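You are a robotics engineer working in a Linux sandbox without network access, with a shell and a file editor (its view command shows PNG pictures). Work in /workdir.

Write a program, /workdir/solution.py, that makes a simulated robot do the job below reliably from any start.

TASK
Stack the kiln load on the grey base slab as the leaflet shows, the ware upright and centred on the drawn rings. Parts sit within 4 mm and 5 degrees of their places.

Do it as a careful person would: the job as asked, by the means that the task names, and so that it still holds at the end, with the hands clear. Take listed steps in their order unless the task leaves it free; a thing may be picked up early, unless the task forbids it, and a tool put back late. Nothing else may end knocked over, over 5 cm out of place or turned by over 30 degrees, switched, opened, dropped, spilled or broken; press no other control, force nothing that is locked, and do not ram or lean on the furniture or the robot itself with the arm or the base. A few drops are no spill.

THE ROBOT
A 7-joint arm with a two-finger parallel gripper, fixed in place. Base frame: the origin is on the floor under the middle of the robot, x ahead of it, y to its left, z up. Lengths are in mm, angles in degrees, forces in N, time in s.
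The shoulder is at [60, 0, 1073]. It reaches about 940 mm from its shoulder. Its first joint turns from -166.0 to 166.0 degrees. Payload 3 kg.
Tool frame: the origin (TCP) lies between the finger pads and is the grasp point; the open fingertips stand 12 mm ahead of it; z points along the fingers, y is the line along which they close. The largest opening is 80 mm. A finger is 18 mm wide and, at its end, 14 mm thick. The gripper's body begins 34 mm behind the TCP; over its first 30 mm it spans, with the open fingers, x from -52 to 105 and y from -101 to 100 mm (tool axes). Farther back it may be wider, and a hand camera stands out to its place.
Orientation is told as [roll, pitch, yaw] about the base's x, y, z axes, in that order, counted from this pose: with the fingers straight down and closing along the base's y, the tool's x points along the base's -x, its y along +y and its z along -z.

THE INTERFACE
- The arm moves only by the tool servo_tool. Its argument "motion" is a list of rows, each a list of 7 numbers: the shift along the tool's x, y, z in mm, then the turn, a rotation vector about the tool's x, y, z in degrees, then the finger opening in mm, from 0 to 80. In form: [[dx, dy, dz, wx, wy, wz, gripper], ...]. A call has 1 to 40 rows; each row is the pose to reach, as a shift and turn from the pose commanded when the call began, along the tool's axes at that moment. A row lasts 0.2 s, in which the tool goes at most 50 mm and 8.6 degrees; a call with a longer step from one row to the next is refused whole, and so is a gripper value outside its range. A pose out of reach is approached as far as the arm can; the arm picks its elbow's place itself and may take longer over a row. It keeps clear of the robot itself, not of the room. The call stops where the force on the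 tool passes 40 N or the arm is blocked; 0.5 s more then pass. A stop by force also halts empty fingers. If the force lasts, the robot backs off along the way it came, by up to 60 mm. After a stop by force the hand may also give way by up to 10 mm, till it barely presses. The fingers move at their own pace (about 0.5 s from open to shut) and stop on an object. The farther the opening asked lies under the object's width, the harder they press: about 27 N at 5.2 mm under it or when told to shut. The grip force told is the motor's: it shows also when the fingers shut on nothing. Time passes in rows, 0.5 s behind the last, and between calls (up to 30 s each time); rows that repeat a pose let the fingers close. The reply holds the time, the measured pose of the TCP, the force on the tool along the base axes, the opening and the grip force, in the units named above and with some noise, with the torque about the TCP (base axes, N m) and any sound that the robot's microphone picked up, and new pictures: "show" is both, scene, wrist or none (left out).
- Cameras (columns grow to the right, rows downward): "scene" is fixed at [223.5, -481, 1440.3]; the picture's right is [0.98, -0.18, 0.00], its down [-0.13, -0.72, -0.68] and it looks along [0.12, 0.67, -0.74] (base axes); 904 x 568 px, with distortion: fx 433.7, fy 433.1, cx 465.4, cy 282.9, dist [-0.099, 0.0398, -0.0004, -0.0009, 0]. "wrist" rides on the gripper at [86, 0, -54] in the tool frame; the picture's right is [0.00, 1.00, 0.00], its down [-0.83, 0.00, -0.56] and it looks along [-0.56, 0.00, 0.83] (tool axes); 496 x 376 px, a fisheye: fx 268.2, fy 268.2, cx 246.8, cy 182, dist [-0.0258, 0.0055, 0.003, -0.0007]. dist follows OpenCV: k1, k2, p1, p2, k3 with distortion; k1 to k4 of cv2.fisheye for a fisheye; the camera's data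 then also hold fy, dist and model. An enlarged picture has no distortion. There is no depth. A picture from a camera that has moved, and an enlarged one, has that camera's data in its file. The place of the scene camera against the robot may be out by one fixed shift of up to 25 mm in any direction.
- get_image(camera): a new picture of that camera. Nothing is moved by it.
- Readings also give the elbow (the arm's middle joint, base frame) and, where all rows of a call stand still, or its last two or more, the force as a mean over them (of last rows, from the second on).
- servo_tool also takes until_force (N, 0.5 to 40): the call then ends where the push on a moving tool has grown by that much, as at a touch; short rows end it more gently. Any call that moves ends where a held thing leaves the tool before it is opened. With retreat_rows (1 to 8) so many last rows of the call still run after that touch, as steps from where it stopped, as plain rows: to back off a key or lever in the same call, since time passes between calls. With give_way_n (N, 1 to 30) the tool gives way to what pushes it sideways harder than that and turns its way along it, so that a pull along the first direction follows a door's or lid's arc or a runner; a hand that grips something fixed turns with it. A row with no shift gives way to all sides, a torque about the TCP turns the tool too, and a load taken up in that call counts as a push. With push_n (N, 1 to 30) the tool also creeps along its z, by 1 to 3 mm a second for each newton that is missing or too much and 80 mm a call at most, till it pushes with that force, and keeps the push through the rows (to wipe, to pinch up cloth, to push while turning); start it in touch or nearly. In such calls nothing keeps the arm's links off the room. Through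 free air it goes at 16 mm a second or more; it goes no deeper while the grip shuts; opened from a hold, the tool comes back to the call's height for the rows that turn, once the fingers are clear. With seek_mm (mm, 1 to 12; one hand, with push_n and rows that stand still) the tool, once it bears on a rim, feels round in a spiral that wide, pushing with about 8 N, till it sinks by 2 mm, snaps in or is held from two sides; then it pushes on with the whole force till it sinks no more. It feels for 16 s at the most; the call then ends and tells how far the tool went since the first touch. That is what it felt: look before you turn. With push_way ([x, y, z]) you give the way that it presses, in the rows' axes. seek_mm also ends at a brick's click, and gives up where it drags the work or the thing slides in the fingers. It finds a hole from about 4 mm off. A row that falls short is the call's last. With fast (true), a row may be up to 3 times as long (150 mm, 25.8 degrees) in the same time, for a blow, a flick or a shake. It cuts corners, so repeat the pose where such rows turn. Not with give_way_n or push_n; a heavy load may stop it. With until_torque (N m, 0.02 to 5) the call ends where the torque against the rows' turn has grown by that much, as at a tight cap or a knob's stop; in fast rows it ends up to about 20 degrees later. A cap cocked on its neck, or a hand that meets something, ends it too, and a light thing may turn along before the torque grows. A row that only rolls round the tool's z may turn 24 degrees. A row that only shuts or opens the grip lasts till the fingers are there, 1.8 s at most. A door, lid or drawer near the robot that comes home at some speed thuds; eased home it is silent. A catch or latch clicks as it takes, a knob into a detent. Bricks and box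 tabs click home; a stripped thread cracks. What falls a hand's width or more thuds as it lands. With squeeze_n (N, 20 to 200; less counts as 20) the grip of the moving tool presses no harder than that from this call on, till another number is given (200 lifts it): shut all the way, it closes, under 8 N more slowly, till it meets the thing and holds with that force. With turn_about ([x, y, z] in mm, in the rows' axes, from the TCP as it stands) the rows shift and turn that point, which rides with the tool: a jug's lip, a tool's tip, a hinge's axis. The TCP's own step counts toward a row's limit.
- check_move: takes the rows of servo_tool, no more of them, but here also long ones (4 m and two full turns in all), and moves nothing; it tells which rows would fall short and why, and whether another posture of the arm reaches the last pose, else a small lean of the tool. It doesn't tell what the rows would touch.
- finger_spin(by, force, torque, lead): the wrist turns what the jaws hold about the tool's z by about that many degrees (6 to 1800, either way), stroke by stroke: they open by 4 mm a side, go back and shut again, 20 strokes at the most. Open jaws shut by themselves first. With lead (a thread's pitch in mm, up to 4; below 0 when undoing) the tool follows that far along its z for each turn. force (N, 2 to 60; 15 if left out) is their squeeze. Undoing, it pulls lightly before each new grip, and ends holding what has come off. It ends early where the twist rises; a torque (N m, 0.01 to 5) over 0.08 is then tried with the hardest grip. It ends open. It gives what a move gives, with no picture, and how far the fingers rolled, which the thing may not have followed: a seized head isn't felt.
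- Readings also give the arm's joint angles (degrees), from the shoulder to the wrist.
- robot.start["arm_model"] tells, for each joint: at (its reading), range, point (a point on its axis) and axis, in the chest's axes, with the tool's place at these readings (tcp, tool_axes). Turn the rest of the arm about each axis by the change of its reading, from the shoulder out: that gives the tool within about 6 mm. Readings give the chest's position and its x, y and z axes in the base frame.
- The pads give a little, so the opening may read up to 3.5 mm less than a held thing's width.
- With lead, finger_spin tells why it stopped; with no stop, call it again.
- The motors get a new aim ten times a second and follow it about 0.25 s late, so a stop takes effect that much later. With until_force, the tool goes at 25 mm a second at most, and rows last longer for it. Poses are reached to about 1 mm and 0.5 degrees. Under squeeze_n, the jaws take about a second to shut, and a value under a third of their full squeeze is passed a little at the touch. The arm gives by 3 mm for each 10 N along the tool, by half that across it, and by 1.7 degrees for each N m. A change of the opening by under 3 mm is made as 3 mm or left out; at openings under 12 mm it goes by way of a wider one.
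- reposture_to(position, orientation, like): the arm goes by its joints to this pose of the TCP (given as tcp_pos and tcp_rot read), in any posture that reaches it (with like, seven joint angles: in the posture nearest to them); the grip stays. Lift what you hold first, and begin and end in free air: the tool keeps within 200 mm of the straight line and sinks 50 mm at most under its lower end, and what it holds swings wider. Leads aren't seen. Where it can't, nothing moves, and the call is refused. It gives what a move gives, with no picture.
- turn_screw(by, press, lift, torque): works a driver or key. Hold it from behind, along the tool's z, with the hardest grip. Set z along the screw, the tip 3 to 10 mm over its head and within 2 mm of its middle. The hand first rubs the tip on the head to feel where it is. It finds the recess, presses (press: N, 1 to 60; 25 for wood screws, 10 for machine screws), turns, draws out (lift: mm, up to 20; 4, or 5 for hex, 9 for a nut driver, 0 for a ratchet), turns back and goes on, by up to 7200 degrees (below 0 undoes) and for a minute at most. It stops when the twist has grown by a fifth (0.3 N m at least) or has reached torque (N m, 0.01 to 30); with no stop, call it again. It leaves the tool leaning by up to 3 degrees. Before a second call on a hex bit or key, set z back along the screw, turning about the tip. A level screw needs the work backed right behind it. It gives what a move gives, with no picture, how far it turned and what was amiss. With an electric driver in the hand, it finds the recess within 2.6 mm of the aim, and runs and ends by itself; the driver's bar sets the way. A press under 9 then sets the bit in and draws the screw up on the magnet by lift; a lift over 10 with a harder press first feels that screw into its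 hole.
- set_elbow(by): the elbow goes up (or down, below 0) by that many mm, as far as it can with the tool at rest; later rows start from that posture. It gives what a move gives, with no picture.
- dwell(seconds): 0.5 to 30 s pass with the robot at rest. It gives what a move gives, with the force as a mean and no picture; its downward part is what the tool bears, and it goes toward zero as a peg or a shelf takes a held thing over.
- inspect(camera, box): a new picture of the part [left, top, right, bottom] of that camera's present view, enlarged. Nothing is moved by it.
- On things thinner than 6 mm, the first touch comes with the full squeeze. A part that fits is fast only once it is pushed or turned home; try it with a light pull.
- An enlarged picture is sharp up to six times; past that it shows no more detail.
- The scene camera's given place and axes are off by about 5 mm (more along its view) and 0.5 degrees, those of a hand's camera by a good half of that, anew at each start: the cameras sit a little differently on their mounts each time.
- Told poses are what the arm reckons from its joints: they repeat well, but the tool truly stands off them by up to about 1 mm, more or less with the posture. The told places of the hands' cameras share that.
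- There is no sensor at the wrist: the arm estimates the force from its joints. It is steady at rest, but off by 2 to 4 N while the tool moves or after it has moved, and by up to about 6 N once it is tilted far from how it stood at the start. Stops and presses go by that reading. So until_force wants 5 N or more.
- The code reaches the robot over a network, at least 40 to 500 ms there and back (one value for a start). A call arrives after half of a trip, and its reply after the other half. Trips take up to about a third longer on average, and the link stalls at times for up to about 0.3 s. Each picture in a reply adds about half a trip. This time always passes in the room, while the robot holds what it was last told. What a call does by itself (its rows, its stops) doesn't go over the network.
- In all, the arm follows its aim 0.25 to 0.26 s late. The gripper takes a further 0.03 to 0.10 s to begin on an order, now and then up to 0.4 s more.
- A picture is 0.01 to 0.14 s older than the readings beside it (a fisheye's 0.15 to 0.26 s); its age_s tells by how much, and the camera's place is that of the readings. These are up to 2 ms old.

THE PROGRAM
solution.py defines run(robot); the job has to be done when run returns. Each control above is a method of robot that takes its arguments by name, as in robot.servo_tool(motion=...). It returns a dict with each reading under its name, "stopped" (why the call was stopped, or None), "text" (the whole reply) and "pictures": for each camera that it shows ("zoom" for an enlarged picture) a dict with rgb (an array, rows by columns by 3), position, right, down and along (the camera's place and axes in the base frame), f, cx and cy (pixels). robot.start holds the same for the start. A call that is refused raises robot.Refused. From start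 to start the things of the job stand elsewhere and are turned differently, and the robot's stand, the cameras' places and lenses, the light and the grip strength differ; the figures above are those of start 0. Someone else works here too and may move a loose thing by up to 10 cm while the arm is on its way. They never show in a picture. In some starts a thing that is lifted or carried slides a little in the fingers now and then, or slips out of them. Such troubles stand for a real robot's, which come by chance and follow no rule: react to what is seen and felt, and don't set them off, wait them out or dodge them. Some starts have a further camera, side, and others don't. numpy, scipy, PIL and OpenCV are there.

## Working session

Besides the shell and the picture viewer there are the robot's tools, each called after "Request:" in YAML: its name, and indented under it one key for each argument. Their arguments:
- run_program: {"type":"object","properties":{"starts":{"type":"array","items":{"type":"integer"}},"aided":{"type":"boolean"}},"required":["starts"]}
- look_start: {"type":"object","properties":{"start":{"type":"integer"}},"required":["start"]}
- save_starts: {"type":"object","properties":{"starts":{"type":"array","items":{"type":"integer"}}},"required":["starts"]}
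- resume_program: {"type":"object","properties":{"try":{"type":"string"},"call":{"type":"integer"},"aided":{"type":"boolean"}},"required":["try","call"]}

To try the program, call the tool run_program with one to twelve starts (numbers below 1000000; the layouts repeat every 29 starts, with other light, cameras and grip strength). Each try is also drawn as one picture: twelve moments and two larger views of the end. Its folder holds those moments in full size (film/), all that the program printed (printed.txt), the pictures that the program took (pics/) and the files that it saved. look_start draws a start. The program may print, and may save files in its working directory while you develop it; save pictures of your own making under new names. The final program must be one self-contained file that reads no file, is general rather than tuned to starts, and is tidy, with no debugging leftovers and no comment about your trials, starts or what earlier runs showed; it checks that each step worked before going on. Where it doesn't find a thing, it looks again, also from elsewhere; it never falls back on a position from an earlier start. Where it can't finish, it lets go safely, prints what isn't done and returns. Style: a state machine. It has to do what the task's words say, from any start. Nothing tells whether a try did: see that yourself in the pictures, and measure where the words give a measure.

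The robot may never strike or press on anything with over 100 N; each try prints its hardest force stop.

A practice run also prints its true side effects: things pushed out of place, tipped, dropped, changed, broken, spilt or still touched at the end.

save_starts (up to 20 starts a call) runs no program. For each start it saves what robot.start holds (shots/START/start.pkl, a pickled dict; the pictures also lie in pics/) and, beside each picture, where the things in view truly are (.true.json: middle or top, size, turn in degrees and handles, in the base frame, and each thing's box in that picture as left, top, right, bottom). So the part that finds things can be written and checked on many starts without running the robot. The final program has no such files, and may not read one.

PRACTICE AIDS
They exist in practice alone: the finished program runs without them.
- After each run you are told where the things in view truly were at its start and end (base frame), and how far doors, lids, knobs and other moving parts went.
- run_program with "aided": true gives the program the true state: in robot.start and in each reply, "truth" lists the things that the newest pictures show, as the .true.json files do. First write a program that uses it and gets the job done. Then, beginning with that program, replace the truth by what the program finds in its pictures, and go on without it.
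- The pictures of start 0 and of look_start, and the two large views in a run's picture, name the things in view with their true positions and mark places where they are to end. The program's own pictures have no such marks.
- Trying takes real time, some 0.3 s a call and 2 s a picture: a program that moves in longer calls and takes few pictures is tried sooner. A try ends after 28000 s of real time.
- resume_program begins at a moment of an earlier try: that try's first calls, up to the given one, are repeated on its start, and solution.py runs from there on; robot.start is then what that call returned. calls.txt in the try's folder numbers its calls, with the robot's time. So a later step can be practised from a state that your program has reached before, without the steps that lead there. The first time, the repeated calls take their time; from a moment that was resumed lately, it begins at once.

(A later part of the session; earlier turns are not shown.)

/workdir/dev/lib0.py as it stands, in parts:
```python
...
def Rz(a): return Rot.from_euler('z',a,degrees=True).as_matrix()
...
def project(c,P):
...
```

Request:
run_program:
  starts: [23]

```text
start 23: the program ran to its end; ended at 192 s after 127 calls; force stops 0; side effects: none; picture: runs/007_start23/film.png
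truly, at the start (base frame, mm): short kiln prop middle [543.0, 369.0, 777.0], turned -165.0 degrees; short kiln prop middle [504.0, 214.0, 777.0], turned 147.0 degrees; short kiln prop middle [576.0, 585.0, 777.0], turned 26.0 degrees; slotted kiln shelf middle [700.0, 495.0, 763.0], turned -90.0 degrees; tall kiln prop middle [520.0, 57.0, 789.0], turned -15.0 degrees; tall kiln prop middle [518.0, -123.0, 789.0], turned -150.0 degrees; tall kiln prop middle [663.0, 25.0, 789.0], turned -93.0 degrees; slotted kiln shelf middle [700.0, -135.0, 763.0], turned -90.0 degrees; unfired pinch pot middle [499.0, 460.0, 759.0], turned 2.0 degrees; unfired pinch pot middle [489.0, 590.0, 760.0], turned -8.0 degrees; unfired pinch pot middle [705.0, 349.0, 759.0], turned -38.0 degrees; drip saucer middle [452.0, 365.0, 745.0], turned -9.0 degrees; unfired beaker middle [483.0, -178.0, 771.0], turned 0.0 degrees; drip saucer middle [554.0, 136.0, 748.0], turned -89.0 degrees; unfired beaker middle [740.0, 20.0, 771.0], turned -90.0 degrees; cone pack middle [556.0, -44.0, 767.0], turned 10.0 degrees
truly, at the end (base frame, mm): short kiln prop middle [543.0, 369.0, 777.0], turned -165.0 degrees; short kiln prop middle [504.0, 214.0, 777.0], turned 147.0 degrees; short kiln prop middle [576.0, 585.0, 777.0], turned 26.0 degrees; slotted kiln shelf middle [700.0, 495.0, 763.0], turned -90.0 degrees; tall kiln prop middle [520.0, 57.0, 789.0], turned -15.0 degrees; tall kiln prop middle [518.0, -123.0, 789.0], turned -150.0 degrees; tall kiln prop middle [663.0, 25.0, 789.0], turned -93.0 degrees; slotted kiln shelf middle [700.0, -135.0, 763.0], turned -90.0 degrees; unfired pinch pot middle [499.0, 460.0, 759.0], turned 2.0 degrees; unfired pinch pot middle [489.0, 590.0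, 760.0], turned -8.0 degrees; unfired pinch pot middle [705.0, 349.0, 759.0], turned -38.0 degrees; drip saucer middle [452.0, 365.0, 745.0], turned -9.0 degrees; unfired beaker middle [483.0, -178.0, 771.0], turned 0.0 degrees; drip saucer middle [554.0, 136.0, 748.0], turned -89.0 degrees; unfired beaker middle [740.0, 20.0, 771.0], turned -90.0 degrees; cone pack middle [556.0, -44.0, 767.0], turned 10.0 degrees
1 is at the shoulder); short by 9.0 mm and 3.0 degrees)
joints allow a turn about the tool's z of: [150.0, -200.0]
chest position: [-0.2, -0.0, 1073.0]
chest axes: [[1.0, 0.0
SHORT [576. 369. 900.] [ 3.7 -8.9 -1.3] None rm can: row 13 (row 13: joint 1 at its end (1 is at the shoulder); short by 10.0 mm and 6.0 degrees)
joints allow a turn about the tool's z of: [60.0, -260.0]
chest position: [-0.1, 0.1, 1073.0]
chest axes: [[1
SHORT [576. 369. 877.] [ 2.9 -7.8 16.7] None arm can: row 1 (row 1: joint 1 at its end (1 is at the shoulder); short by 18.0 mm and 4.0 degrees)
joints allow a turn about the tool's z of: [60.0, -270.0]
chest position: [-0.1, 0.1, 1073.0]
chest axes: [[1.
SHORT [669. 347. 919.] [-11.2  -2.9  -1.1] None he arm can: row 12 (row 12: joint 1 at its end (1 is at the shoulder); short by 11.0 mm and 7.0 degrees)
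joints allow a turn about the tool's z of: [220.0, -100.0]
chest position: [-0.1, 0.1, 1073.0]
chest axes
SHORT [595. 402. 909.] [ 59.6 -55.8   8.7] None s the arm can: row 1 (row 1: joint 1 at its end (1 is at the shoulder); short by 3.0 mm and 2.0 degrees)
joints allow a turn about the tool's z of: [220.0, -100.0]
chest position: [-0.1, 0.1, 1073.0]
chest axes
SHORT [532. 460. 900.] [ 119.7 -112.2   16.9] None  arm can: row 1 (row 1: joint 1 at its end (1 is at the shoulder); short by 4.0 mm and 2.0 degrees)
joints allow a turn about the tool's z of: [210.0, -110.0]
chest position: [-0.1, 0.1, 1073.0]
chest axes: [[1
SHORT [532. 460. 859.] [ 117.  -110.2   56.8] None he arm can: row 1 (row 1: joint 1 at its end (1 is at the shoulder); short by 5.0 mm and 3.0 degrees)
joints allow a turn about the tool's z of: [210.0, -110.0]
chest position: [-0.1, 0.1, 1073.0]
chest axes: [
SHORT [351. 460. 900.] [ 4.6 -2.6  0.6] None he arm can: row 12 (row 12: joint 1 at its end (1 is at the shoulder); short by 5.0 mm and 2.0 degrees)
joints allow a turn about the tool's z of: [0.0, -320.0]
chest position: [-0.1, 0.1, 1073.0]
chest axes: [
SHORT [351. 460. 895.] [ 3.9 -3.   4.5] None  arm can: row 1 (row 1: joint 1 at its end (1 is at the shoulder); short by 7.0 mm and 2.0 degrees)
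joints allow a turn about the tool's z of: [0.0, -320.0]
chest position: [-0.2, 0.1, 1073.0]
chest axes: [[1.0
SHORT [625. 438. 901.] [-41.8 -11.1  -1.4] None the arm can: row 9 (row 9: joint 1 at its end (1 is at the shoulder); short by 10.0 mm and 6.0 degrees)
joints allow a turn about the tool's z of: [190.0, -130.0]
chest position: [-0.1, 0.1, 1073.0]
chest axes:
```

```bash
cd /workdir; python3 - <<'E'
import sys,glob; sys.path.insert(0,'dev')
from lib0 import *
L=pickle.load(open(sorted(glob.glob('runs/*/log.pkl'))[-1],'rb'))
Z=[e for e in L if e['cam']=='zoom']
print([(e['tag'],e['pic']['rgb'].shape[:2],e['pic']['f']) for e in Z[::4]])
ims=[cv2.resize(e['pic']['rgb'][:,:,::-1],(400,400),interpolation=cv2.INTER_AREA) for e in Z]
cv2.imwrite('dev/a.jpg',np.vstack([np.hstack(ims[i:i+4]) for i in range(0,12,4)]),[1,90])
ims=[cv2.resize(e['pic']['rgb'][:,:,::-1],(280,280),interpolation=cv2.INTER_AREA) for e in Z]
cv2.imwrite('dev/b.jpg',np.hstack([np.vstack(ims[i:i+4]) for i in range(12,40,4)]),[1,90])
E
```

```text
[('slab', (496, 496), 586.3), ('slab', (496, 496), 519.3), ('shelf', (496, 496), 473.6), ('tall', (496, 496), 728.6), ('cone', (496, 496), 1140.7), ('saucer', (496, 496), 1140.7), ('short', (496, 496), 889.3), ('pot', (496, 496), 1099.7), ('bowl', (496, 496), 804.8), ('beaker', (496, 496), 1003.4)]
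```

View /workdir/dev/a.jpg

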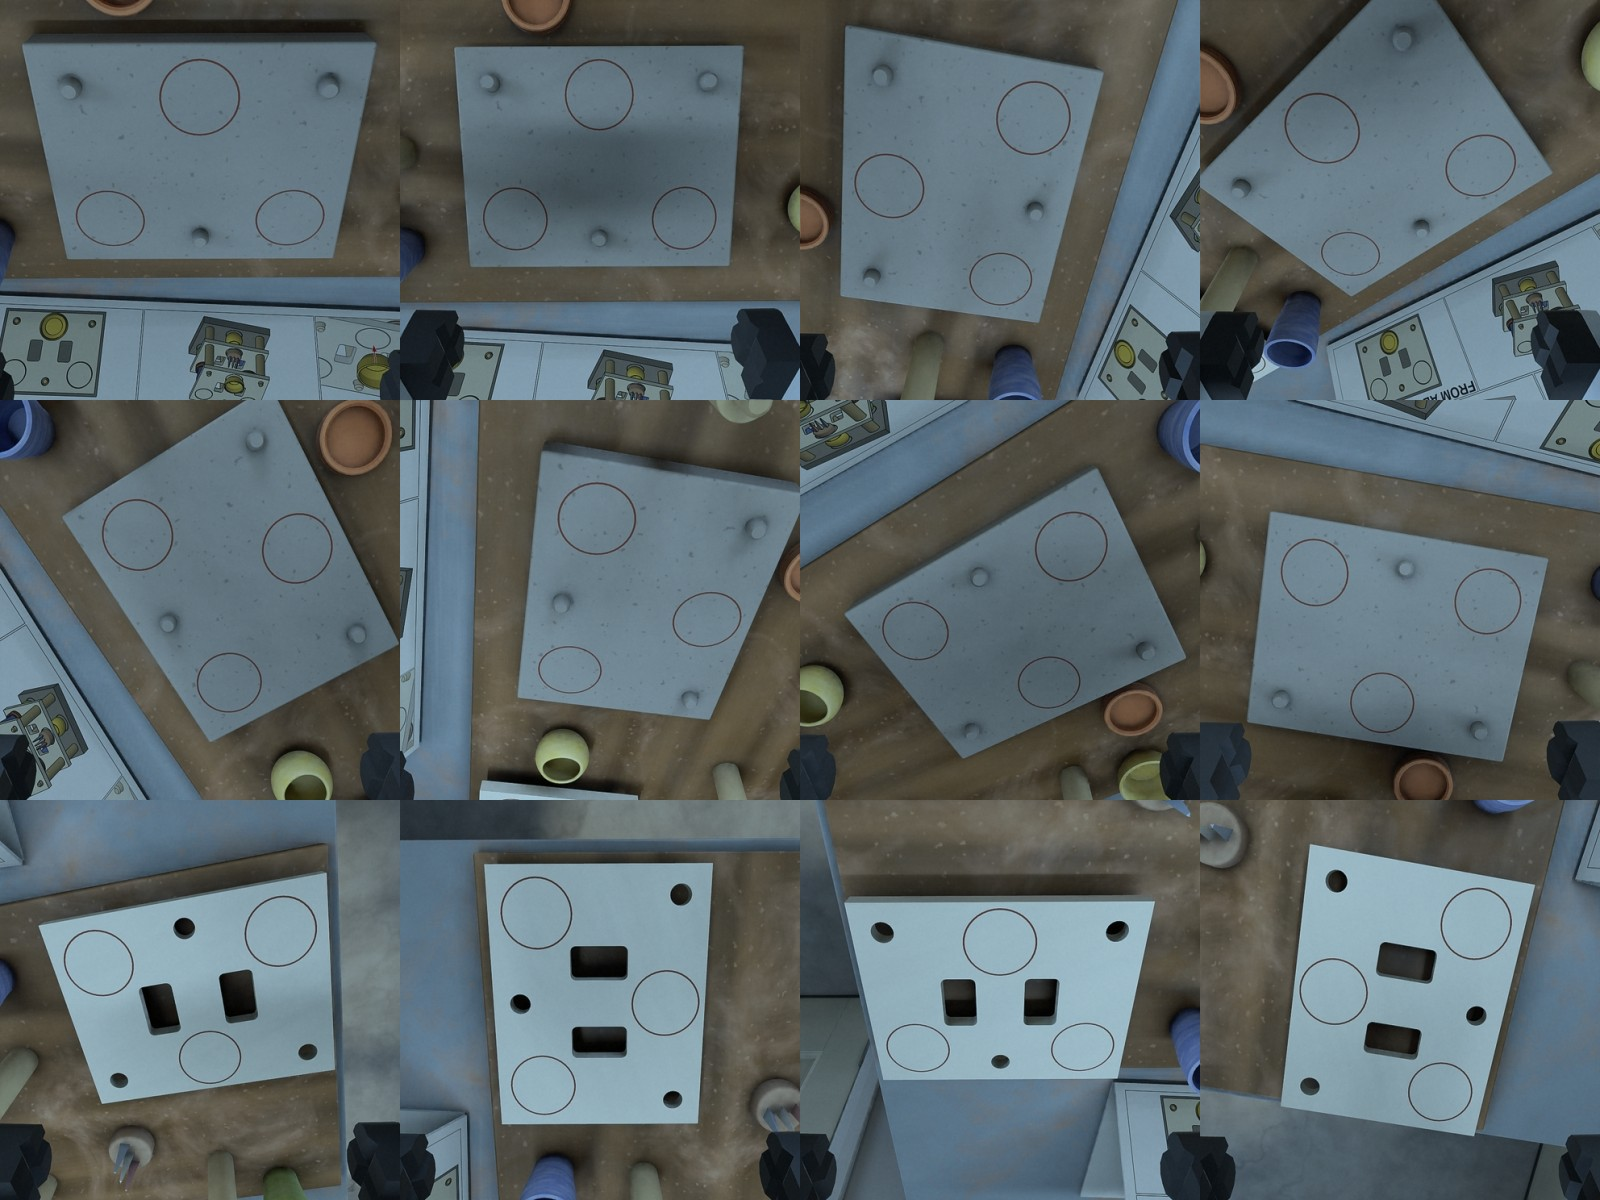

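View /workdir/dev/b.jpg

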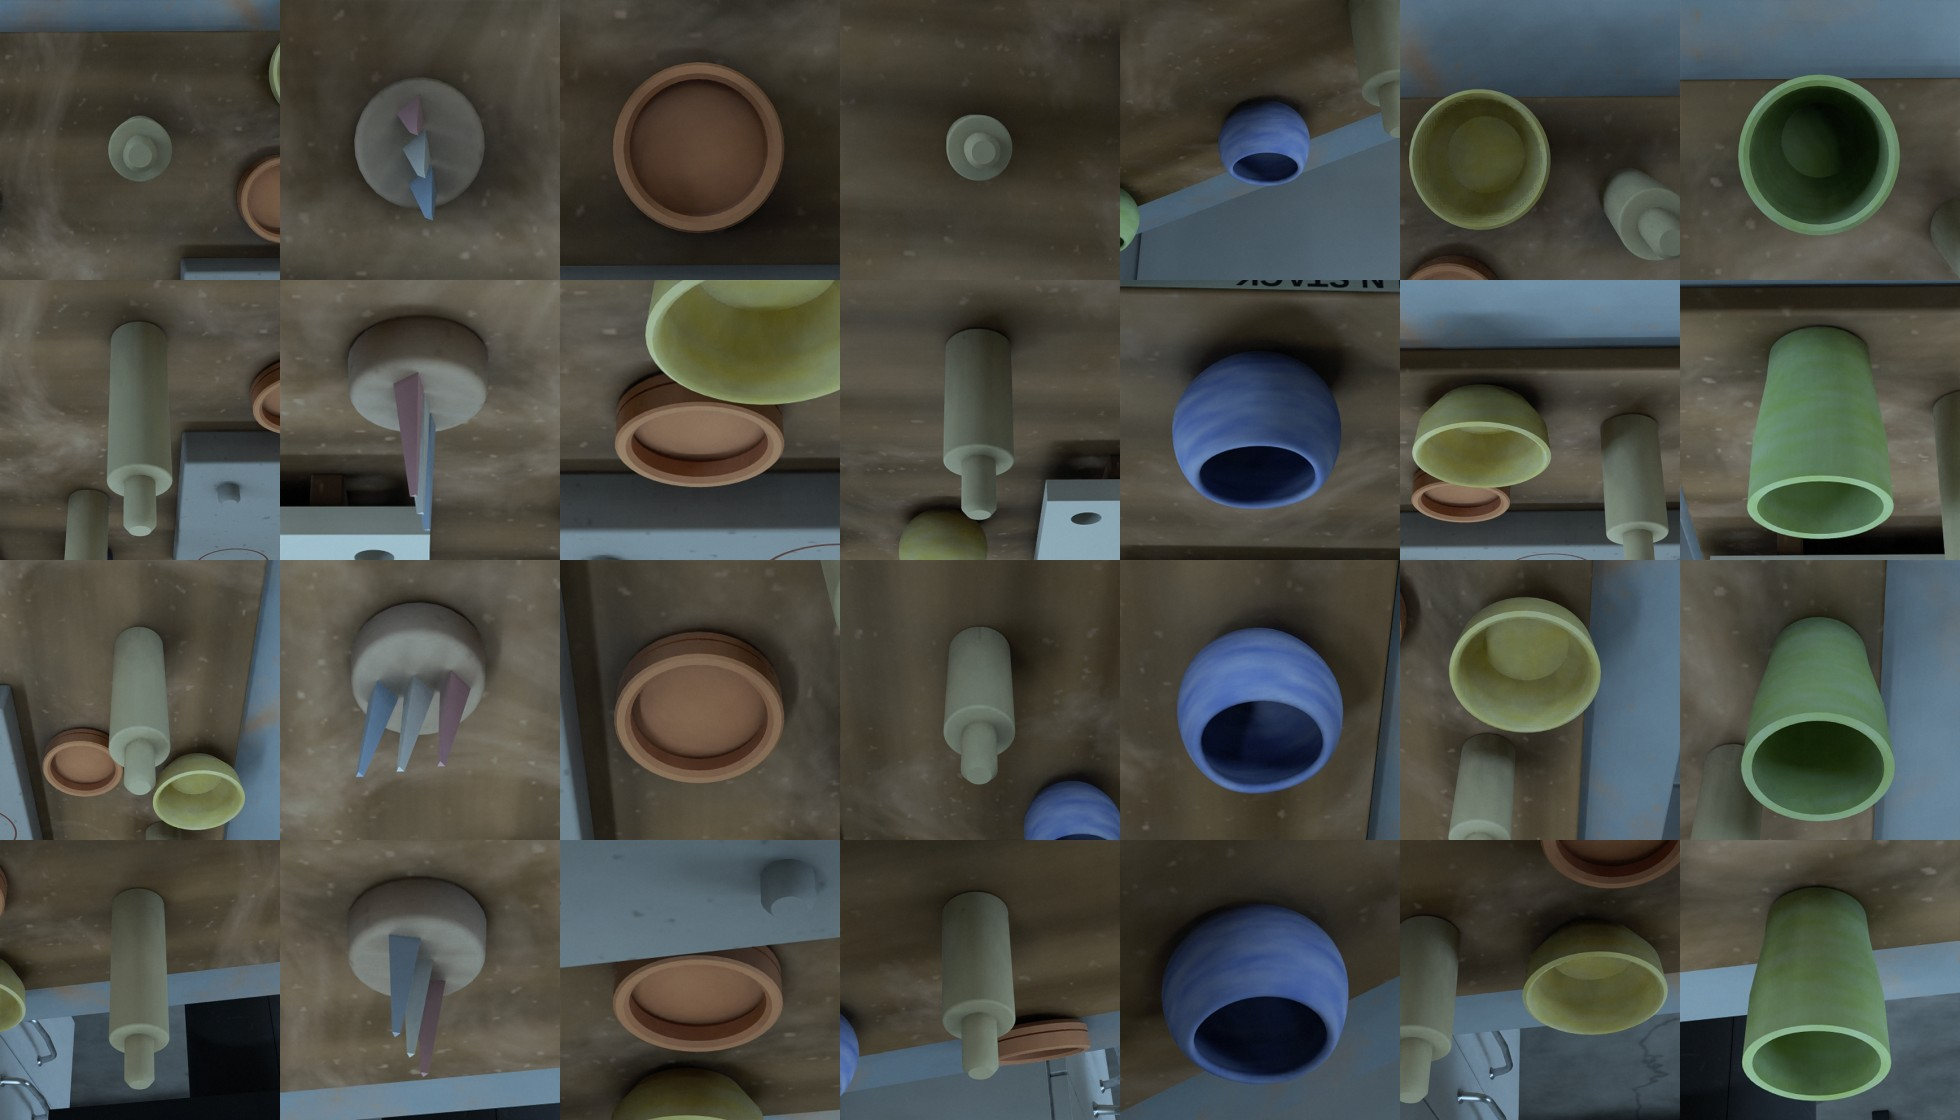

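```bash
cd /workdir; cp runs/007_start23/log.pkl dev/log23.pkl; python3 - <<'E'
import sys,glob; sys.path.insert(0,'dev')
from lib0 import *
L=pickle.load(open('dev/log23.pkl','rb'))
Z=[e for e in L if e['cam']=='zoom']
for e in Z[::2]: print(e['tag'],e['pose'][0],e['q'])
# mount constancy
for e in Z[:12:2]:
    p,R=e['pose'];c=e['pic']; print((R.T@(c['position']-p)).round(2),(R.T@c['along']).round(4),(R.T@c['right']).round(4))
outs=[]
for e,T in ((Z[1],[700,180,762]),(Z[9],[700,-135,769])):
    U,V=np.meshgrid(np.arange(-110,110,1/4),np.arange(90,-90,-1/4))
    P=np.array(T)+U[...,None]*[0,-1,0]+V[...,None]*[1,0,0]
    uv=project(e['pic'],P.reshape(-1,3)).reshape(*U.shape,2).astype('f')
    im=cv2.remap(e['pic']['rgb'][:,:,::-1],uv[...,0],uv[...,1],1)
    for t in range(-100,110,20):
        cv2.line(im,((t+110)*4,0),((t+110)*4,780),(0,160,160),1); cv2.putText(im,str(t),((t+110)*4+2,12),0,.4,(0,0,255))
    for t in range(-80,90,20):
        cv2.line(im,(0,(90-t)*4),(880,(90-t)*4),(0,160,160),1); cv2.putText(im,str(t),(0,(90-t)*4-2),0,.4,(0,0,255))
    outs.append(im)
cv2.imwrite('dev/a.jpg',np.hstack(outs))
E
```

```text
slab [600.5 179.6 980.7] [8.0, 9.8, 10.6, 120.3, -2.3, 50.2, 19.9]
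slab [691.9 226.7 967.9] [18.3, 26.5, -0.8, 97.7, 12.9, 55.2, 90.4]
slab [694.  169.4 972.6] [9.6, 34.2, 11.8, 82.8, -19.2, 80.0, -33.4]
slab [741.9 155.4 967.4] [-7.1, 31.1, 25.1, 95.2, -25.1, 51.6, -121.1]
shelf [ 738.5 -142.5  956.4] [-37.8, 30.7, 29.4, 100.2, -20.1, 44.2, -169.9]
shelf [ 617.1 -135.5  963.1] [-17.1, 11.8, 3.5, 120.2, -0.7, 48.2, -13.4]
tall [553.5  56.9 889.1] [-6.0, 23.2, 12.3, 113.5, -1.6, 73.6, 7.5]
tall [520.2   1.8 920.1] [-4.0, -0.2, 3.3, 144.1, 8.7, 36.9, -97.7]
cone [589.7 -43.9 866.5] [10.5, 31.3, -16.1, 105.0, 5.3, 75.0, -8.4]
cone [556.2 -99.1 897.9] [91.4, -38.8, -104.0, 132.1, -45.9, 49.2, -71.5]
saucer [587.3 136.1 846.9] [148.6, -48.7, -128.6, 101.2, -27.1, 78.7, 31.8]
saucer [554.   81.1 879.4] [113.4, -37.6, -107.5, 134.4, -47.5, 43.7, -50.1]
short [579.3 361.2 893.4] [163.7, -84.8, -93.2, 76.7, -57.8, 102.7, 58.6]
short [542.2 313.9 908.5] [139.0, -77.1, -91.6, 117.6, -78.1, 77.8, -14.4]
pot [649.4 349.8 915.5] [163.7, -82.3, -92.7, 72.3, -64.5, 96.8, -93.8]
pot [498.7 404.6 890.5] [151.8, -82.8, -91.7, 113.4, -83.5, 80.6, -5.0]
bowl [513.  175.1 854.2] [131.5, -66.5, -104.4, 114.2, -47.4, 85.0, 53.4]
bowl [479.6 119.6 886.4] [103.7, -31.6, -95.3, 147.4, -46.3, 38.1, -43.4]
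beaker [ 514.7 -178.2  869.9] [120.0, -31.3, -135.4, 115.7, -29.2, 75.3, 2.2]
beaker [ 481.3 -233.8  901.3] [100.0, -9.3, -130.6, 138.9, -4.5, 37.8, -116.8]
[ 86.1    0.85 -53.3 ] [-5.609e-01 -6.000e-04  8.279e-01] [-7.e-04  1.e+00  3.e-04]
[ 87.37  -0.17 -52.73] [-0.5629 -0.0016  0.8266] [1.000e-04 9.999e-01 1.900e-03]
[ 84.9    0.49 -53.61] [-0.5613  0.0012  0.8276] [-7.0e-04  1.0e+00 -1.8e-03]
[ 85.53  -1.02 -53.32] [-5.631e-01  5.000e-04  8.264e-01] [-8.0e-04  1.0e+00 -1.3e-03]
[ 85.96  -1.2  -53.31] [-5.640e-01  1.000e-04  8.258e-01] [2.e-04 1.e+00 0.e+00]
[ 86.29   0.94 -53.15] [-5.611e-01  4.000e-04  8.278e-01] [ 5.e-04  1.e+00 -2.e-04]
```

View /workdir/dev/a.jpg

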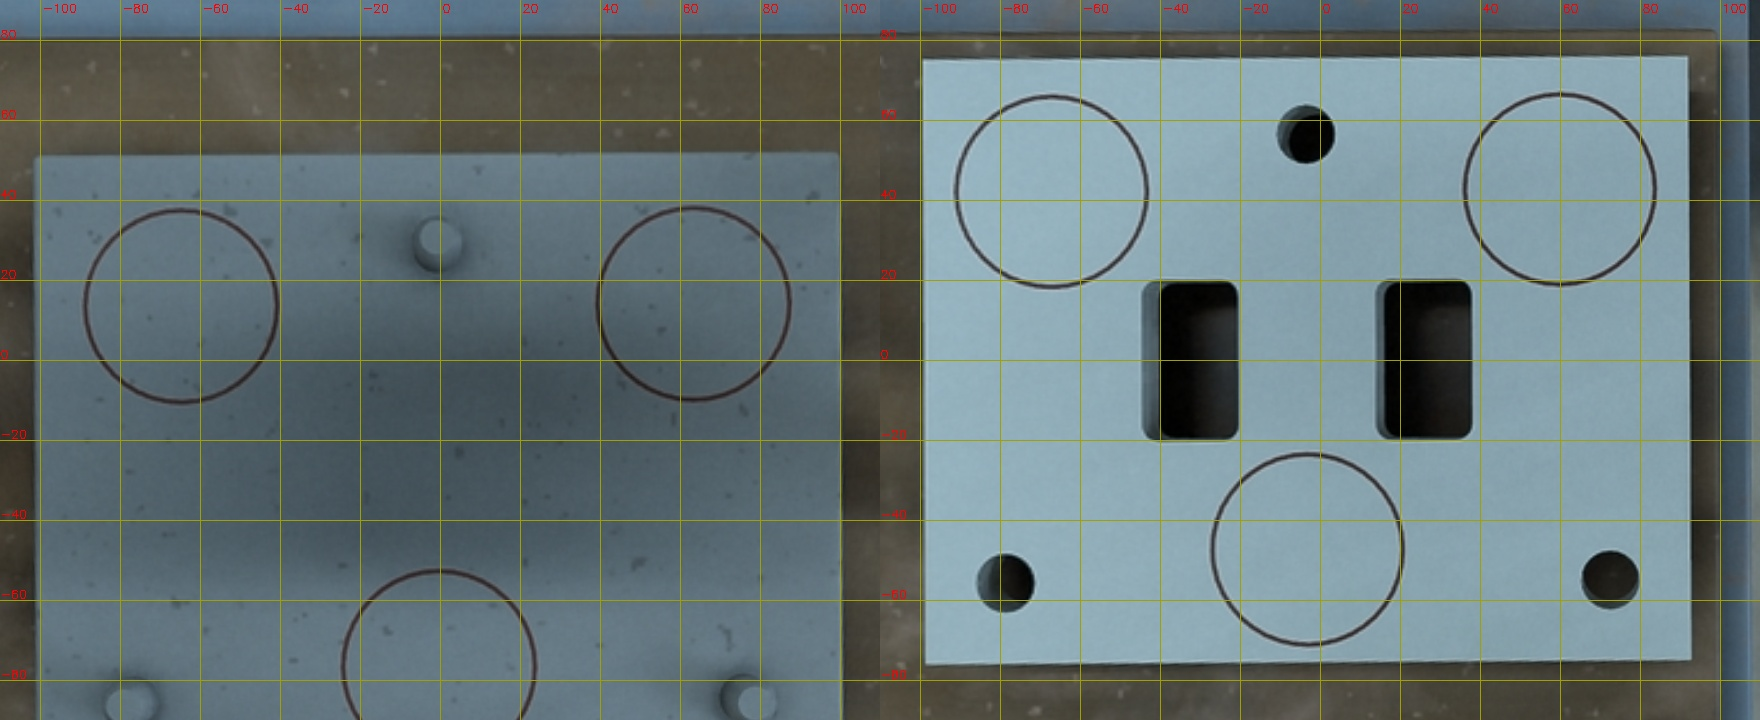

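```bash
cd /workdir; cat > dev/cal0.py <<'E'
import sys,glob; sys.path.insert(0,'dev')
from lib0 import *
from scipy.optimize import least_squares
from scipy.ndimage import map_coordinates, gaussian_filter
np.set_printoptions(suppress=True,linewidth=160)
L=pickle.load(open('dev/log23.pkl','rb'))
Z=[e for e in L if e['cam']=='zoom']
def ax(c): return np.stack([c['right'],c['down'],c['along']],1)
M=Rot.from_matrix([e['pose'][1].T@ax(e['pic']) for e in Z]).mean()
if __name__=='__main__':
  print(M.as_matrix().round(4))
  for e in Z[::3]:
    p,R=e['pose'];c=e['pic'];Rc=ax(c)@M.as_matrix().T
    print(p,(c['position']-Rc@[86,0,-53.4]-p).round(2),Rot.from_matrix(Rc@R.T).as_rotvec(degrees=True).round(2))
def cam(c,m):
    A=ax(c); B=A@Rot.from_rotvec(np.radians(m[3:6])).as_matrix()
    return dict(c,position=c['position']+A@m[:3],right=B[:,0],down=B[:,1],along=B[:,2])
th=np.linspace(0,2*np.pi,60,endpoint=False); CI=np.stack([np.cos(th),np.sin(th),0*th],1); TA=np.stack([-np.sin(th),np.cos(th),0*th],1)
def rings(g): return np.vstack([np.array([x,y,0])+g[3]*CI for x,y in((-g[0],g[1]),(g[0],g[1]),(0,g[2]))])
def W(s,P): return P@Rz(s[3]).T+s[:3]
def measure(c,P,T,reach,ridge=True):
    uv=project(c,P);t=project(c,P+T*.1)-uv;t/=np.linalg.norm(t,axis=1)[:,None];n=np.stack([t[:,1],-t[:,0]],1)
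    g=gaussian_filter(np.log(c['rgb'][...,1]+8.),1)
    k=np.arange(-reach-2,reach+2.1,.5);S=uv[:,None]+k[None,:,None]*n[:,None]
    v=map_coordinates(g,[S[...,1],S[...,0]],order=1,mode='nearest')
    r=np.minimum(v[:,:-8],v[:,8:])+v[:,:-8]+v[:,8:]-3*v[:,4:-4] if ridge else abs(v[:,2:-6]-v[:,6:-2]);k=k[4:-4]
    if ridge and reach<4: r=v[:,:-8]+v[:,8:]-2*v[:,4:-4]
    i=np.clip(r.argmax(1),1,len(k)-2);a=np.arange(len(i));d=.5*(r[a,i-1]-r[a,i+1])/np.minimum(r[a,i-1]-2*r[a,i]+r[a,i+1],-1e-6)
    return uv+(k[i]+np.clip(d,-1,1)*.5)[:,None]*n,n
x=np.array([0,0,0,0,0,0,672,181,762,-90,700,-135,769,-90,64,42,-48,24.])
V=Z[:12]
for reach in(14,8,3,3):
    S=lambda x,e:x[6:10] if e['tag']=='slab' else x[10:14]
    obs=[measure(cam(e['pic'],x),W(S(x,e),rings(x[14:])),np.vstack([TA]*3)@Rz(-90).T,reach) for e in V]
    def res(x): return np.concatenate([((project(cam(e['pic'],x),W(S(x,e),rings(x[14:])))-o)*n).sum(1) for e,(o,n) in zip(V,obs)])
    x=least_squares(res,x,loss='cauchy',f_scale=1).x
if __name__=='__main__':
  print(x.round(2),[np.median(abs(r)).round(2) for r in res(x).reshape(12,-1)])
  for e,(o,n) in zip(V,obs):
    f=lambda s:((project(cam(e['pic'],x),W(s,rings(x[14:])))-o)*n).sum(1)
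    r=least_squares(f,S(x,e),loss='cauchy',f_scale=.5); print((r.x-S(x,e)).round(2),np.median(abs(r.fun)).round(2))
E
python3 dev/cal0.py
```

```text
[[-0.0003 -0.8272 -0.5619]
 [ 1.     -0.0004 -0.    ]
 [-0.0002 -0.5619  0.8272]]
[600.5 179.6 980.7] [-0.17  0.79 -0.21] [-0.03  0.07 -0.02]
[653.8 218.4 923.6] [-0.52  1.22 -0.55] [-0.08  0.11  0.  ]
[741.9 155.4 967.4] [ 0.03  1.14 -0.05] [-0.    0.1  -0.03]
[ 700.2 -146.9  979.6] [-0.26  1.27 -0.29] [0.01 0.08 0.05]
[553.5  56.9 889.1] [ 0.14  0.85 -0.16] [-0.03  0.02 -0.02]
[646.3  35.  929.9] [0.48 1.22 0.03] [ 0.04  0.14 -0.05]
[556.2 -99.1 897.9] [-0.23  0.88  0.03] [ 0.03  0.04 -0.04]
[405.7 136.1 884.3] [-0.62  1.2  -0.59] [-0.06  0.1  -0.01]
[579.3 361.2 893.4] [ 0.18  1.14 -0.28] [ 0.01  0.08 -0.01]
[657.8 343.9 918.2] [ 0.2   1.14 -0.1 ] [-0.03  0.06 -0.01]
[498.7 404.6 890.5] [-0.03  0.94 -0.18] [ 0.02  0.06 -0.04]
[331.1 175.5 890.9] [-0.51  1.15 -0.63] [-0.08  0.1   0.03]
[ 514.7 -178.2  869.9] [-0.21  1.1  -0.29] [-0.03  0.05  0.04]
[ 607.5 -200.6  911.8] [ 0.37  0.96 -0.05] [-0.03  0.15 -0.04]
[   0.31   -1.48    3.14    0.11    0.09   -0.02 1312.08  184.99  763.09  -89.68 1342.21 -129.7   768.05  -89.67   62.95 -600.86 -689.77   23.52] [np.float64(0.14), np.float64(0.18), np.float64(0.2), np.float64(0.1), np.float64(0.07), np.float64(0.15), np.float64(0.26), np.float64(0.13), np.float64(0.2), np.float64(0.11), np.float64(0.21), np.float64(0.13)]
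[ 0.25  0.18 -0.32  0.02] 0.07
[ 0.17 -0.21 -0.19 -0.01] 0.06
[-0.17  0.18  0.1   0.01] 0.07
[-0.01  0.17 -0.19  0.02] 0.08
[-0.03 -0.27 -0.19 -0.03] 0.05
[-0.02 -0.19  0.24 -0.02] 0.06
[ 0.28 -0.05  0.18 -0.02] 0.07
[ 0.   -0.33  0.17 -0.02] 0.07
[ 0.2  -0.37  0.71 -0.02] 0.06
[-0.07 -0.09 -0.04 -0.  ] 0.07
[ 0.34  0.62 -0.54  0.04] 0.06
[0.1  0.23 0.11 0.01] 0.06
```

```bash
cd /workdir; cat > dev/cal1.py <<'E'
from cal0 import *
def tcpcam(e):
    p,R=e['pose'];A=R@M.as_matrix()
    return dict(e['pic'],position=p+R@[86,0,-53.4],right=A[:,0],down=A[:,1],along=A[:,2])
for name,C in (('given',[e['pic'] for e in V]),('tcp',[tcpcam(e) for e in V])):
  for sel in (range(12),range(8),[0,2,5,7],[0,2,5]):
    x0=np.array([0,0,0,0,0,0,672,181,762,-90,700,-135,769,-90,63,42,-47,23.5])
    def res(x): return np.concatenate([((project(cam(C[i],x),W(S(x,V[i]),rings(x[14:])))-obs[i][0])*obs[i][1]).sum(1) for i in sel]+[[(x[15]-42)*10],(x-x0)*.01])
    r=least_squares(res,x0,loss='cauchy',f_scale=1)
    print(name,len(sel),r.x.round(2),np.median(abs(r.fun)).round(3))
E
cd dev; sed -i "s#'dev/log23.pkl'#'/workdir/dev/log23.pkl'#" cal0.py; python3 cal1.py
```

```text
given 12 [   0.31   -1.48    3.14    0.11    0.09   -0.02  669.24  181.37  763.09  -89.68  699.37 -133.37  768.05  -89.67   62.95   42.    -46.91   23.52] 0.146
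given 8 [   0.35   -1.31    2.64    0.15    0.09    0.01  669.26  181.39  762.98  -89.71  700.   -135.    769.    -90.     63.06   42.    -47.08   23.56] 0.143
given 4 [  -0.81   -1.01    4.73    0.15    0.29   -0.34  669.01  181.16  763.6   -89.31  700.   -135.    769.    -90.     62.52   42.    -46.3    23.36] 0.098
given 3 [  -0.01   -0.73    3.19    0.1     0.15   -0.08  669.08  181.28  764.74  -89.59  700.   -135.    769.    -90.     62.65   42.    -46.48   23.4 ] 0.078
tcp 12 [   0.4    -1.28    1.09    0.03    0.04    0.13  669.84  180.44  764.57  -89.85  700.08 -134.49  769.54  -89.87   63.14   42.    -47.2    23.59] 0.114
tcp 8 [   0.6    -1.23    0.8     0.04    0.01    0.23  669.86  180.5   764.56  -89.95  700.   -135.    769.    -90.     63.2    42.    -47.3    23.61] 0.123
tcp 4 [  -0.2    -0.98    1.08    0.1     0.15   -0.02  669.82  180.38  764.41  -89.68  700.   -135.    769.    -90.     63.15   42.    -47.24   23.6 ] 0.102
tcp 3 [   0.69   -1.81    4.2     0.1    -0.      0.19  669.77  180.63  762.79  -89.92  700.   -135.    769.    -90.     62.82   42.    -46.74   23.47] 0.064
```

```bash
mkdir -p /workdir/src; cd /workdir; cat > src/a_geometry.py <<'E'
import cv2
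import numpy as np
from scipy import ndimage
from scipy.optimize import least_squares
from scipy.spatial.transform import Rotation

# ---------------------------------------------------------------- geometry
# Poses are 4x4 matrices, lengths are mm, angles are degrees.

UP = np.array([0.0, 0.0, 1.0])
inv = np.linalg.inv
norm = np.linalg.norm


def shift(x=0.0, y=0.0, z=0.0):
    pose = np.eye(4)
    pose[:3, 3] = x, y, z
    return pose


def turn(x=0.0, y=0.0, z=0.0):
    """The pose of a rotation vector."""
    pose = np.eye(4)
    pose[:3, :3] = Rotation.from_rotvec([x, y, z], degrees=True).as_matrix()
    return pose


def turn_vector(pose):
    return Rotation.from_matrix(pose[..., :3, :3]).as_rotvec(degrees=True)


def apply(pose, points):
    return np.asarray(points) @ np.swapaxes(pose[..., :3, :3], -1, -2) + pose[..., None, :3, 3]


def spot(pose, point):
    return pose[..., :3, :3] @ np.asarray(point, float) + pose[..., :3, 3]


def unit(vectors):
    return vectors / np.maximum(norm(vectors, axis=-1, keepdims=True), 1e-9)


def angle(a, b):
    return np.degrees(np.arccos(np.clip(np.sum(unit(a) * unit(b), -1), -1, 1)))


def wrap(degrees):
    return (degrees + 180) % 360 - 180


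def heading(pose):
    return np.degrees(np.arctan2(pose[1, 0], pose[0, 0]))


def tilt(pose):
    return angle(pose[..., :3, 2], UP)


def swing(a, b):
    """The shortest rotation vector that takes direction a to direction b."""
    return unit(np.cross(a, b)) * angle(a, b)


def nudged(pose, step, about):
    """The pose, turned by step[3:] about a point and shifted by step[:3]."""
    return shift(*(about + step[:3])) @ turn(*step[3:]) @ shift(*-about) @ pose


def grid(*axes):
    return np.stack(np.meshgrid(*axes, indexing="ij"), -1).reshape(-1, len(axes)).astype(float)


def circle(x, y, z, radius, count):
    """Points of a level circle and their tangents."""
    a = np.arange(count) * 2 * np.pi / count
    radial = np.stack([np.cos(a), np.sin(a), 0 * a], 1)
    return radial * radius + [x, y, z], np.cross(UP, radial)


def line(start, end, spacing):
    """Points along a line, short of its ends, and their tangents."""
    start, end = np.array(start, float), np.array(end, float)
    count = max(1, int(round(norm(end - start) / spacing)))
    share = (np.arange(count)[:, None] + 0.5) / count
    return start + share * (end - start), np.tile(unit(end - start), (count, 1))


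def joined(curves):
    return tuple(np.concatenate(part) for part in zip(*curves))
E
cat > dev/meas.py <<'E'
import sys; sys.path.insert(0,'/workdir/dev')
exec(open('/workdir/src/a_geometry.py').read())
from cal1 import tcpcam,cam,Z,project,map_coordinates,gaussian_filter
X=np.array([0.4,-1.28,1.09,0.03,0.04,0.13])
def contour(prof,creases,eye):
    prof=np.array(prof,float); d=unit(np.diff(prof,axis=0)); N=np.stack([d[:,1],-d[:,0]],1); out=[]
    def facing(k,P):
        n=np.c_[unit(P[:,:2])*N[k,0],np.full(len(P),N[k,1])]; return ((eye-P)*n).sum(1)>0
    for k in range(1,len(prof)-1):
        P,T=circle(0,0,prof[k,1],prof[k,0],60); a,b=facing(k-1,P),facing(k,P)
        m=(a|b) if k in creases else a^b
        for p,t in zip(P[m],T[m]): out.append((k,0,np.arctan2(p[1],p[0]),t))
    rho=np.hypot(*eye[:2]);a0=np.arctan2(eye[1],eye[0])
    for k in range(len(prof)-1):
        if N[k,0]<.05: continue
        c=(N[k,0]*prof[k,0]+N[k,1]*(prof[k,1]-eye[2]))/(N[k,0]*rho)
        if abs(c)<1:
            for s in(-1,1):
                ph=a0+s*np.arccos(c); n=max(1,int(norm(prof[k+1]-prof[k])/2))
                for f in (np.arange(n)+.5)/n: out.append((k,f,ph,np.array([d[k,0]*np.cos(ph),d[k,0]*np.sin(ph),d[k,1]])))
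    k,f,ph,T=map(np.array,zip(*out)); P=pts(prof,k,f,ph)
    S=P[:,None]+unit(eye-P)[:,None]*np.arange(1,70,1.)[None,:,None]
    m=np.zeros((1100,400),np.uint8);cv2.fillPoly(m,[(prof*10+[0,50]).astype(np.int32)],1); m=cv2.erode(m,np.ones((5,5)))
    hid=m[np.clip((S[...,2]*10+50).astype(int),0,1099),np.clip((np.hypot(S[...,0],S[...,1])*10).astype(int),0,399)].any(1)
    return k[~hid],f[~hid],ph[~hid],T[~hid]
def pts(prof,k,f,ph):
    prof=np.array(prof,float); q=prof[k]*(1-f[:,None])+prof[k+1]*f[:,None]
    return np.stack([q[:,0]*np.cos(ph),q[:,0]*np.sin(ph),q[:,1]],1)
def edges(c,P,T,reach):
    uv=project(c,P);t=unit(project(c,P+T*.1)-uv);n=np.stack([t[:,1],-t[:,0]],1)
    g=gaussian_filter(np.log(c['rgb']+15.),(1,1,0)); k=np.arange(-reach-1,reach+1.1,.25);S=uv[:,None]+k[None,:,None]*n[:,None]
    v=np.stack([map_coordinates(g[...,j],[S[...,1],S[...,0]],order=1,mode='nearest') for j in range(3)],-1)
    d=v[:,8:]-v[:,:-8]; r=np.sqrt(d.mean(-1)**2+4*d.var(-1)*3); k=k[4:-4]
    i=(r*np.exp(-.5*(k/reach)**2)).argmax(1)
    return uv+k[i][:,None]*n,n,np.minimum(r.max(1)/.12,1)
SH={
'tall':([520,57],lambda g:[(0,0),(g[0],0),(g[0],g[1]-.8),(g[0]-.8,g[1]),(g[2],g[1]),(g[2],g[3]-g[5]),(g[4],g[3]),(0,g[3])],[12.5,75,6,95,4.2,2],[2,6]),
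'short':([543,369],lambda g:[(0,0),(g[0],0),(g[0],g[1]-.8),(g[0]-.8,g[1]),(g[2],g[1]),(g[2],g[3]-g[5]),(g[4],g[3]),(0,g[3])],[12.5,50,6,70,4.2,2],[2,6]),
'saucer':([554,136],lambda g:[(0,0),(g[0],0),(g[1],g[2]),(g[5],g[6]),(g[3],g[6]),(g[7],g[4]),(0,g[4])],[23,24,12,19.5,4,23.5,13,19.5],[4,5]),
'cone':([556,-44],lambda g:[(0,0),(g[0],0),(g[1],g[2]),(g[3],g[4]),(0,g[4])],[21,21,13,19,15],[]),
'pot':([499,460],lambda g:[(0,0)]+list(zip(g[:8],[0,4,9,14,19,24,29,33]))+[(g[8],g[9]),(g[10],g[9]),(20,20),(12,5),(0,5)],[13,18,22,23.7,24,23.3,21,18.7,17.3,35,15],[10]),
'bowl':([479,174],lambda g:[(0,0)]+list(zip(g[:5],[0,5,10,16,21]))+[(g[5],g[6]),(g[7],g[6]),(g[8],g[9]),(0,g[9])],[16,21,25,27.5,28.5,29,26,26.5,16,4],[6,7]),
'beaker':([483,-178],lambda g:[(0,0)]+list(zip(g[:5],[0,4,18,32,46]))+[(g[5],g[6]),(g[7],g[6]),(14,4),(0,4)],[16,17,19,20.5,21.7,22.3,58,19.5],[6,7]),
}
rows=[]
for tag,(xy,F,g0,cr) in SH.items():
    C=[cam(tcpcam(e),X) for e in Z if e['tag']==tag]; g0=np.array(g0,float)
    x=np.r_[xy,np.zeros(2*len(C)),g0]; ng=len(g0)
    def org(x,i): return np.r_[x[:2],742.5]+x[2+2*i]*C[i]['right']+x[3+2*i]*C[i]['down']
    for reach in (12,10,8,6,5,4,3,3):
        ob=[]
        for i,c in enumerate(C):
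            k,f,ph,T=contour(F(x[-ng:]),cr,c['position']-org(x,i)); ob.append((k,f,ph,*edges(c,pts(F(x[-ng:]),k,f,ph)+org(x,i),T,reach)))
        res=lambda x:np.concatenate([((project(C[i],pts(F(x[-ng:]),k,f,ph)+org(x,i))-o)*n).sum(1)*w for i,(k,f,ph,o,n,w) in enumerate(ob)]+[np.repeat(x[2:-ng],12)*1,np.repeat(x[-ng:]-g0,30 if reach>9 else 1)*.3])
        x=least_squares(res,x,loss='cauchy',f_scale=1).x
    print(tag,x[:2].round(1),abs(x[2:-ng]).max().round(2),np.median(abs(res(x))).round(2),[tuple(np.round(p,1).tolist()) for p in F(x[-ng:])])
    col=[]
    for i,(k,f,ph,o,n,w) in enumerate(ob):
        im=np.clip(C[i]['rgb'][:,:,::-1]*[1.2,1.35,1.6],0,255).astype(np.uint8).copy()
        for u in project(C[i],pts(F(x[-ng:]),k,f,ph)+org(x,i)): cv2.circle(im,(int(u[0]*16),int(u[1]*16)),20,(0,0,255),-1,16,4)
        col.append(cv2.resize(im[40:-40,40:-40],(280,280),interpolation=3))
    rows.append(np.vstack(col[1:3]))
cv2.imwrite('/workdir/dev/a.jpg',np.hstack(rows),[1,92])
E
cd dev; sed -i 's/^for name,C in ((/for name,C in () if __name__!="__main__" else ((/' cal1.py; python3 meas.py
```

```text
tall [519.9  57.3] 0.46 0.22 [(0, 0), (12.5, 0.0), (12.5, 73.8), (11.7, 74.6), (6.0, 74.6), (6.0, 91.9), (4.1, 94.5), (0.0, 94.5)]
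short [542.9 369.1] 0.42 0.21 [(0, 0), (12.5, 0.0), (12.5, 48.8), (11.7, 49.6), (6.0, 49.6), (6.0, 66.9), (4.0, 69.5), (0.0, 69.5)]
saucer [553.9 136.4] 1.13 0.37 [(0, 0), (23.8, 0.0), (24.2, 10.9), (23.2, 10.1), (19.6, 10.1), (20.8, 3.1), (0.0, 3.1)]
cone [555.9 -43.5] 0.6 0.26 [(0, 0), (20.9, 0.0), (20.3, 12.6), (19.0, 15.1), (0.0, 15.1)]
pot [498.6 460.3] 0.9 0.57 [(0, 0), (14.4, 0.0), (19.2, 4.0), (22.5, 9.0), (23.9, 14.0), (24.0, 19.0), (23.3, 24.0), (21.7, 29.0), (19.2, 33.0), (17.3, 32.7), (16.1, 32.7), (20, 20), (12, 5), (0, 5)]
bowl [479.3 173.4] 0.53 0.25 [(0, 0), (14.3, 0.0), (19.4, 5.0), (24.7, 10.0), (27.0, 16.0), (26.9, 21.0), (28.7, 25.4), (26.0, 25.4), (16.0, 4.0), (0.0, 4.0)]
beaker [ 482.9 -177.6] 0.76 0.25 [(0, 0), (17.0, 0.0), (17.3, 4.0), (18.9, 18.0), (21.4, 32.0), (22.2, 46.0), (22.7, 57.0), (19.5, 57.0), (14, 4), (0, 4)]
```

View /workdir/dev/a.jpg

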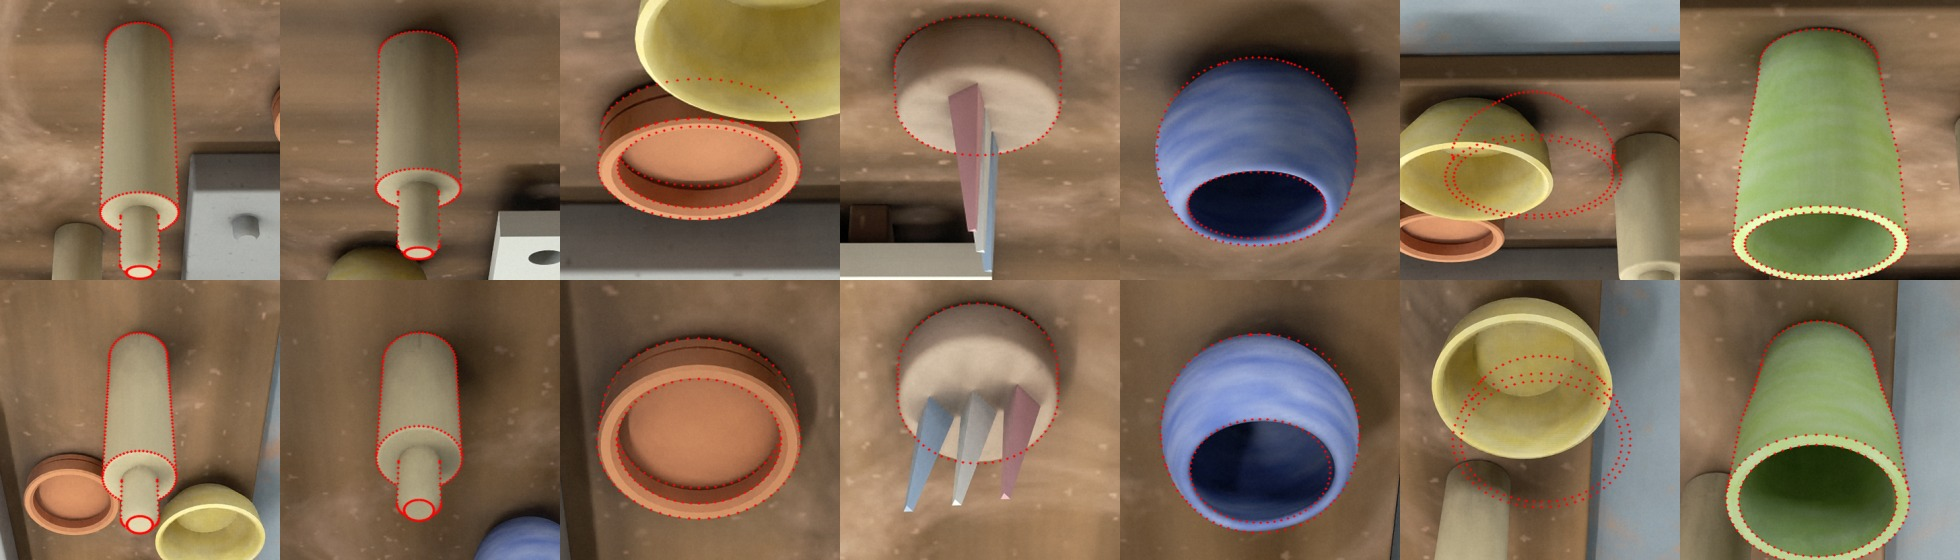

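```bash
cd /workdir/dev; python3 - <<'E'
s=open('meas.py').read()
s=s.replace("[479,174]","[486,152]").replace("742.5","742.1")
s=s.replace("[(0,0),(g[0],0),(g[1],g[2]),(g[5],g[6]),(g[3],g[6]),(g[7],g[4]),(0,g[4])],[23,24,12,19.5,4,23.5,13,19.5],[4,5])","[(0,0),(g[0],0),(g[1],g[2]),(g[5],g[6]),(g[3],g[6]),(g[7],g[4]),(0,g[4])],[24,24,12,19.5,4,22.3,13,19.2],[2,4,5])")
s=s.replace("for reach in (12,10,8,6,5,4,3,3):","for reach in ((12,10,8,6,5,4,3,3) if tag!='saucer' else (5,4,3,3,3)):").replace("[554,136]","[554,136.3]")
s=s.replace("    col=[]\n","    col=[]\n    if tag not in('saucer','bowl','pot'): continue\n").replace("(280,280)","(400,400)").replace("np.vstack(col[1:3])","np.hstack(col[1:])").replace("np.hstack(rows)","np.vstack(rows)")
s+='''
C=[cam(tcpcam(e),X) for e in Z if e['tag']=='cone']
cv2.imwrite('/workdir/dev/b.jpg',np.hstack([np.clip(c['rgb'][:,:,::-1]*[1.2,1.35,1.6],0,255).astype(np.uint8) for c in C]),[1,92])
'''
open('meas.py','w').write(s)
E
python3 meas.py
```

```text
tall [519.9  57.4] 0.75 0.24 [(0, 0), (12.6, 0.0), (12.6, 73.9), (11.8, 74.7), (6.1, 74.7), (6.1, 92.0), (4.1, 94.6), (0.0, 94.6)]
short [542.9 369.1] 0.73 0.22 [(0, 0), (12.6, 0.0), (12.6, 48.9), (11.8, 49.7), (6.0, 49.7), (6.0, 67.0), (4.1, 69.5), (0.0, 69.5)]
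saucer [553.9 136.2] 0.32 0.32 [(0, 0), (23.8, 0.0), (24.2, 12.2), (24.4, 11.4), (19.5, 11.4), (20.1, 4.8), (0.0, 4.8)]
cone [555.9 -43.4] 0.72 0.28 [(0, 0), (20.9, 0.0), (20.3, 12.6), (19.0, 15.1), (0.0, 15.1)]
pot [498.6 460.2] 0.72 0.58 [(0, 0), (13.5, 0.0), (18.6, 4.0), (22.2, 9.0), (23.8, 14.0), (24.1, 19.0), (23.4, 24.0), (21.9, 29.0), (19.7, 33.0), (19.5, 33.3), (16.1, 33.3), (20, 20), (12, 5), (0, 5)]
bowl [484.9 152.2] 0.92 0.25 [(0, 0), (17.6, 0.0), (21.8, 5.0), (25.4, 10.0), (26.9, 16.0), (27.2, 21.0), (27.7, 23.5), (27.7, 23.5), (16.0, 4.0), (0.0, 4.0)]
beaker [ 483.  -177.6] 1.04 0.25 [(0, 0), (16.9, 0.0), (17.3, 4.0), (18.9, 18.0), (21.4, 32.0), (22.2, 46.0), (22.7, 57.2), (19.6, 57.2), (14, 4), (0, 4)]
```

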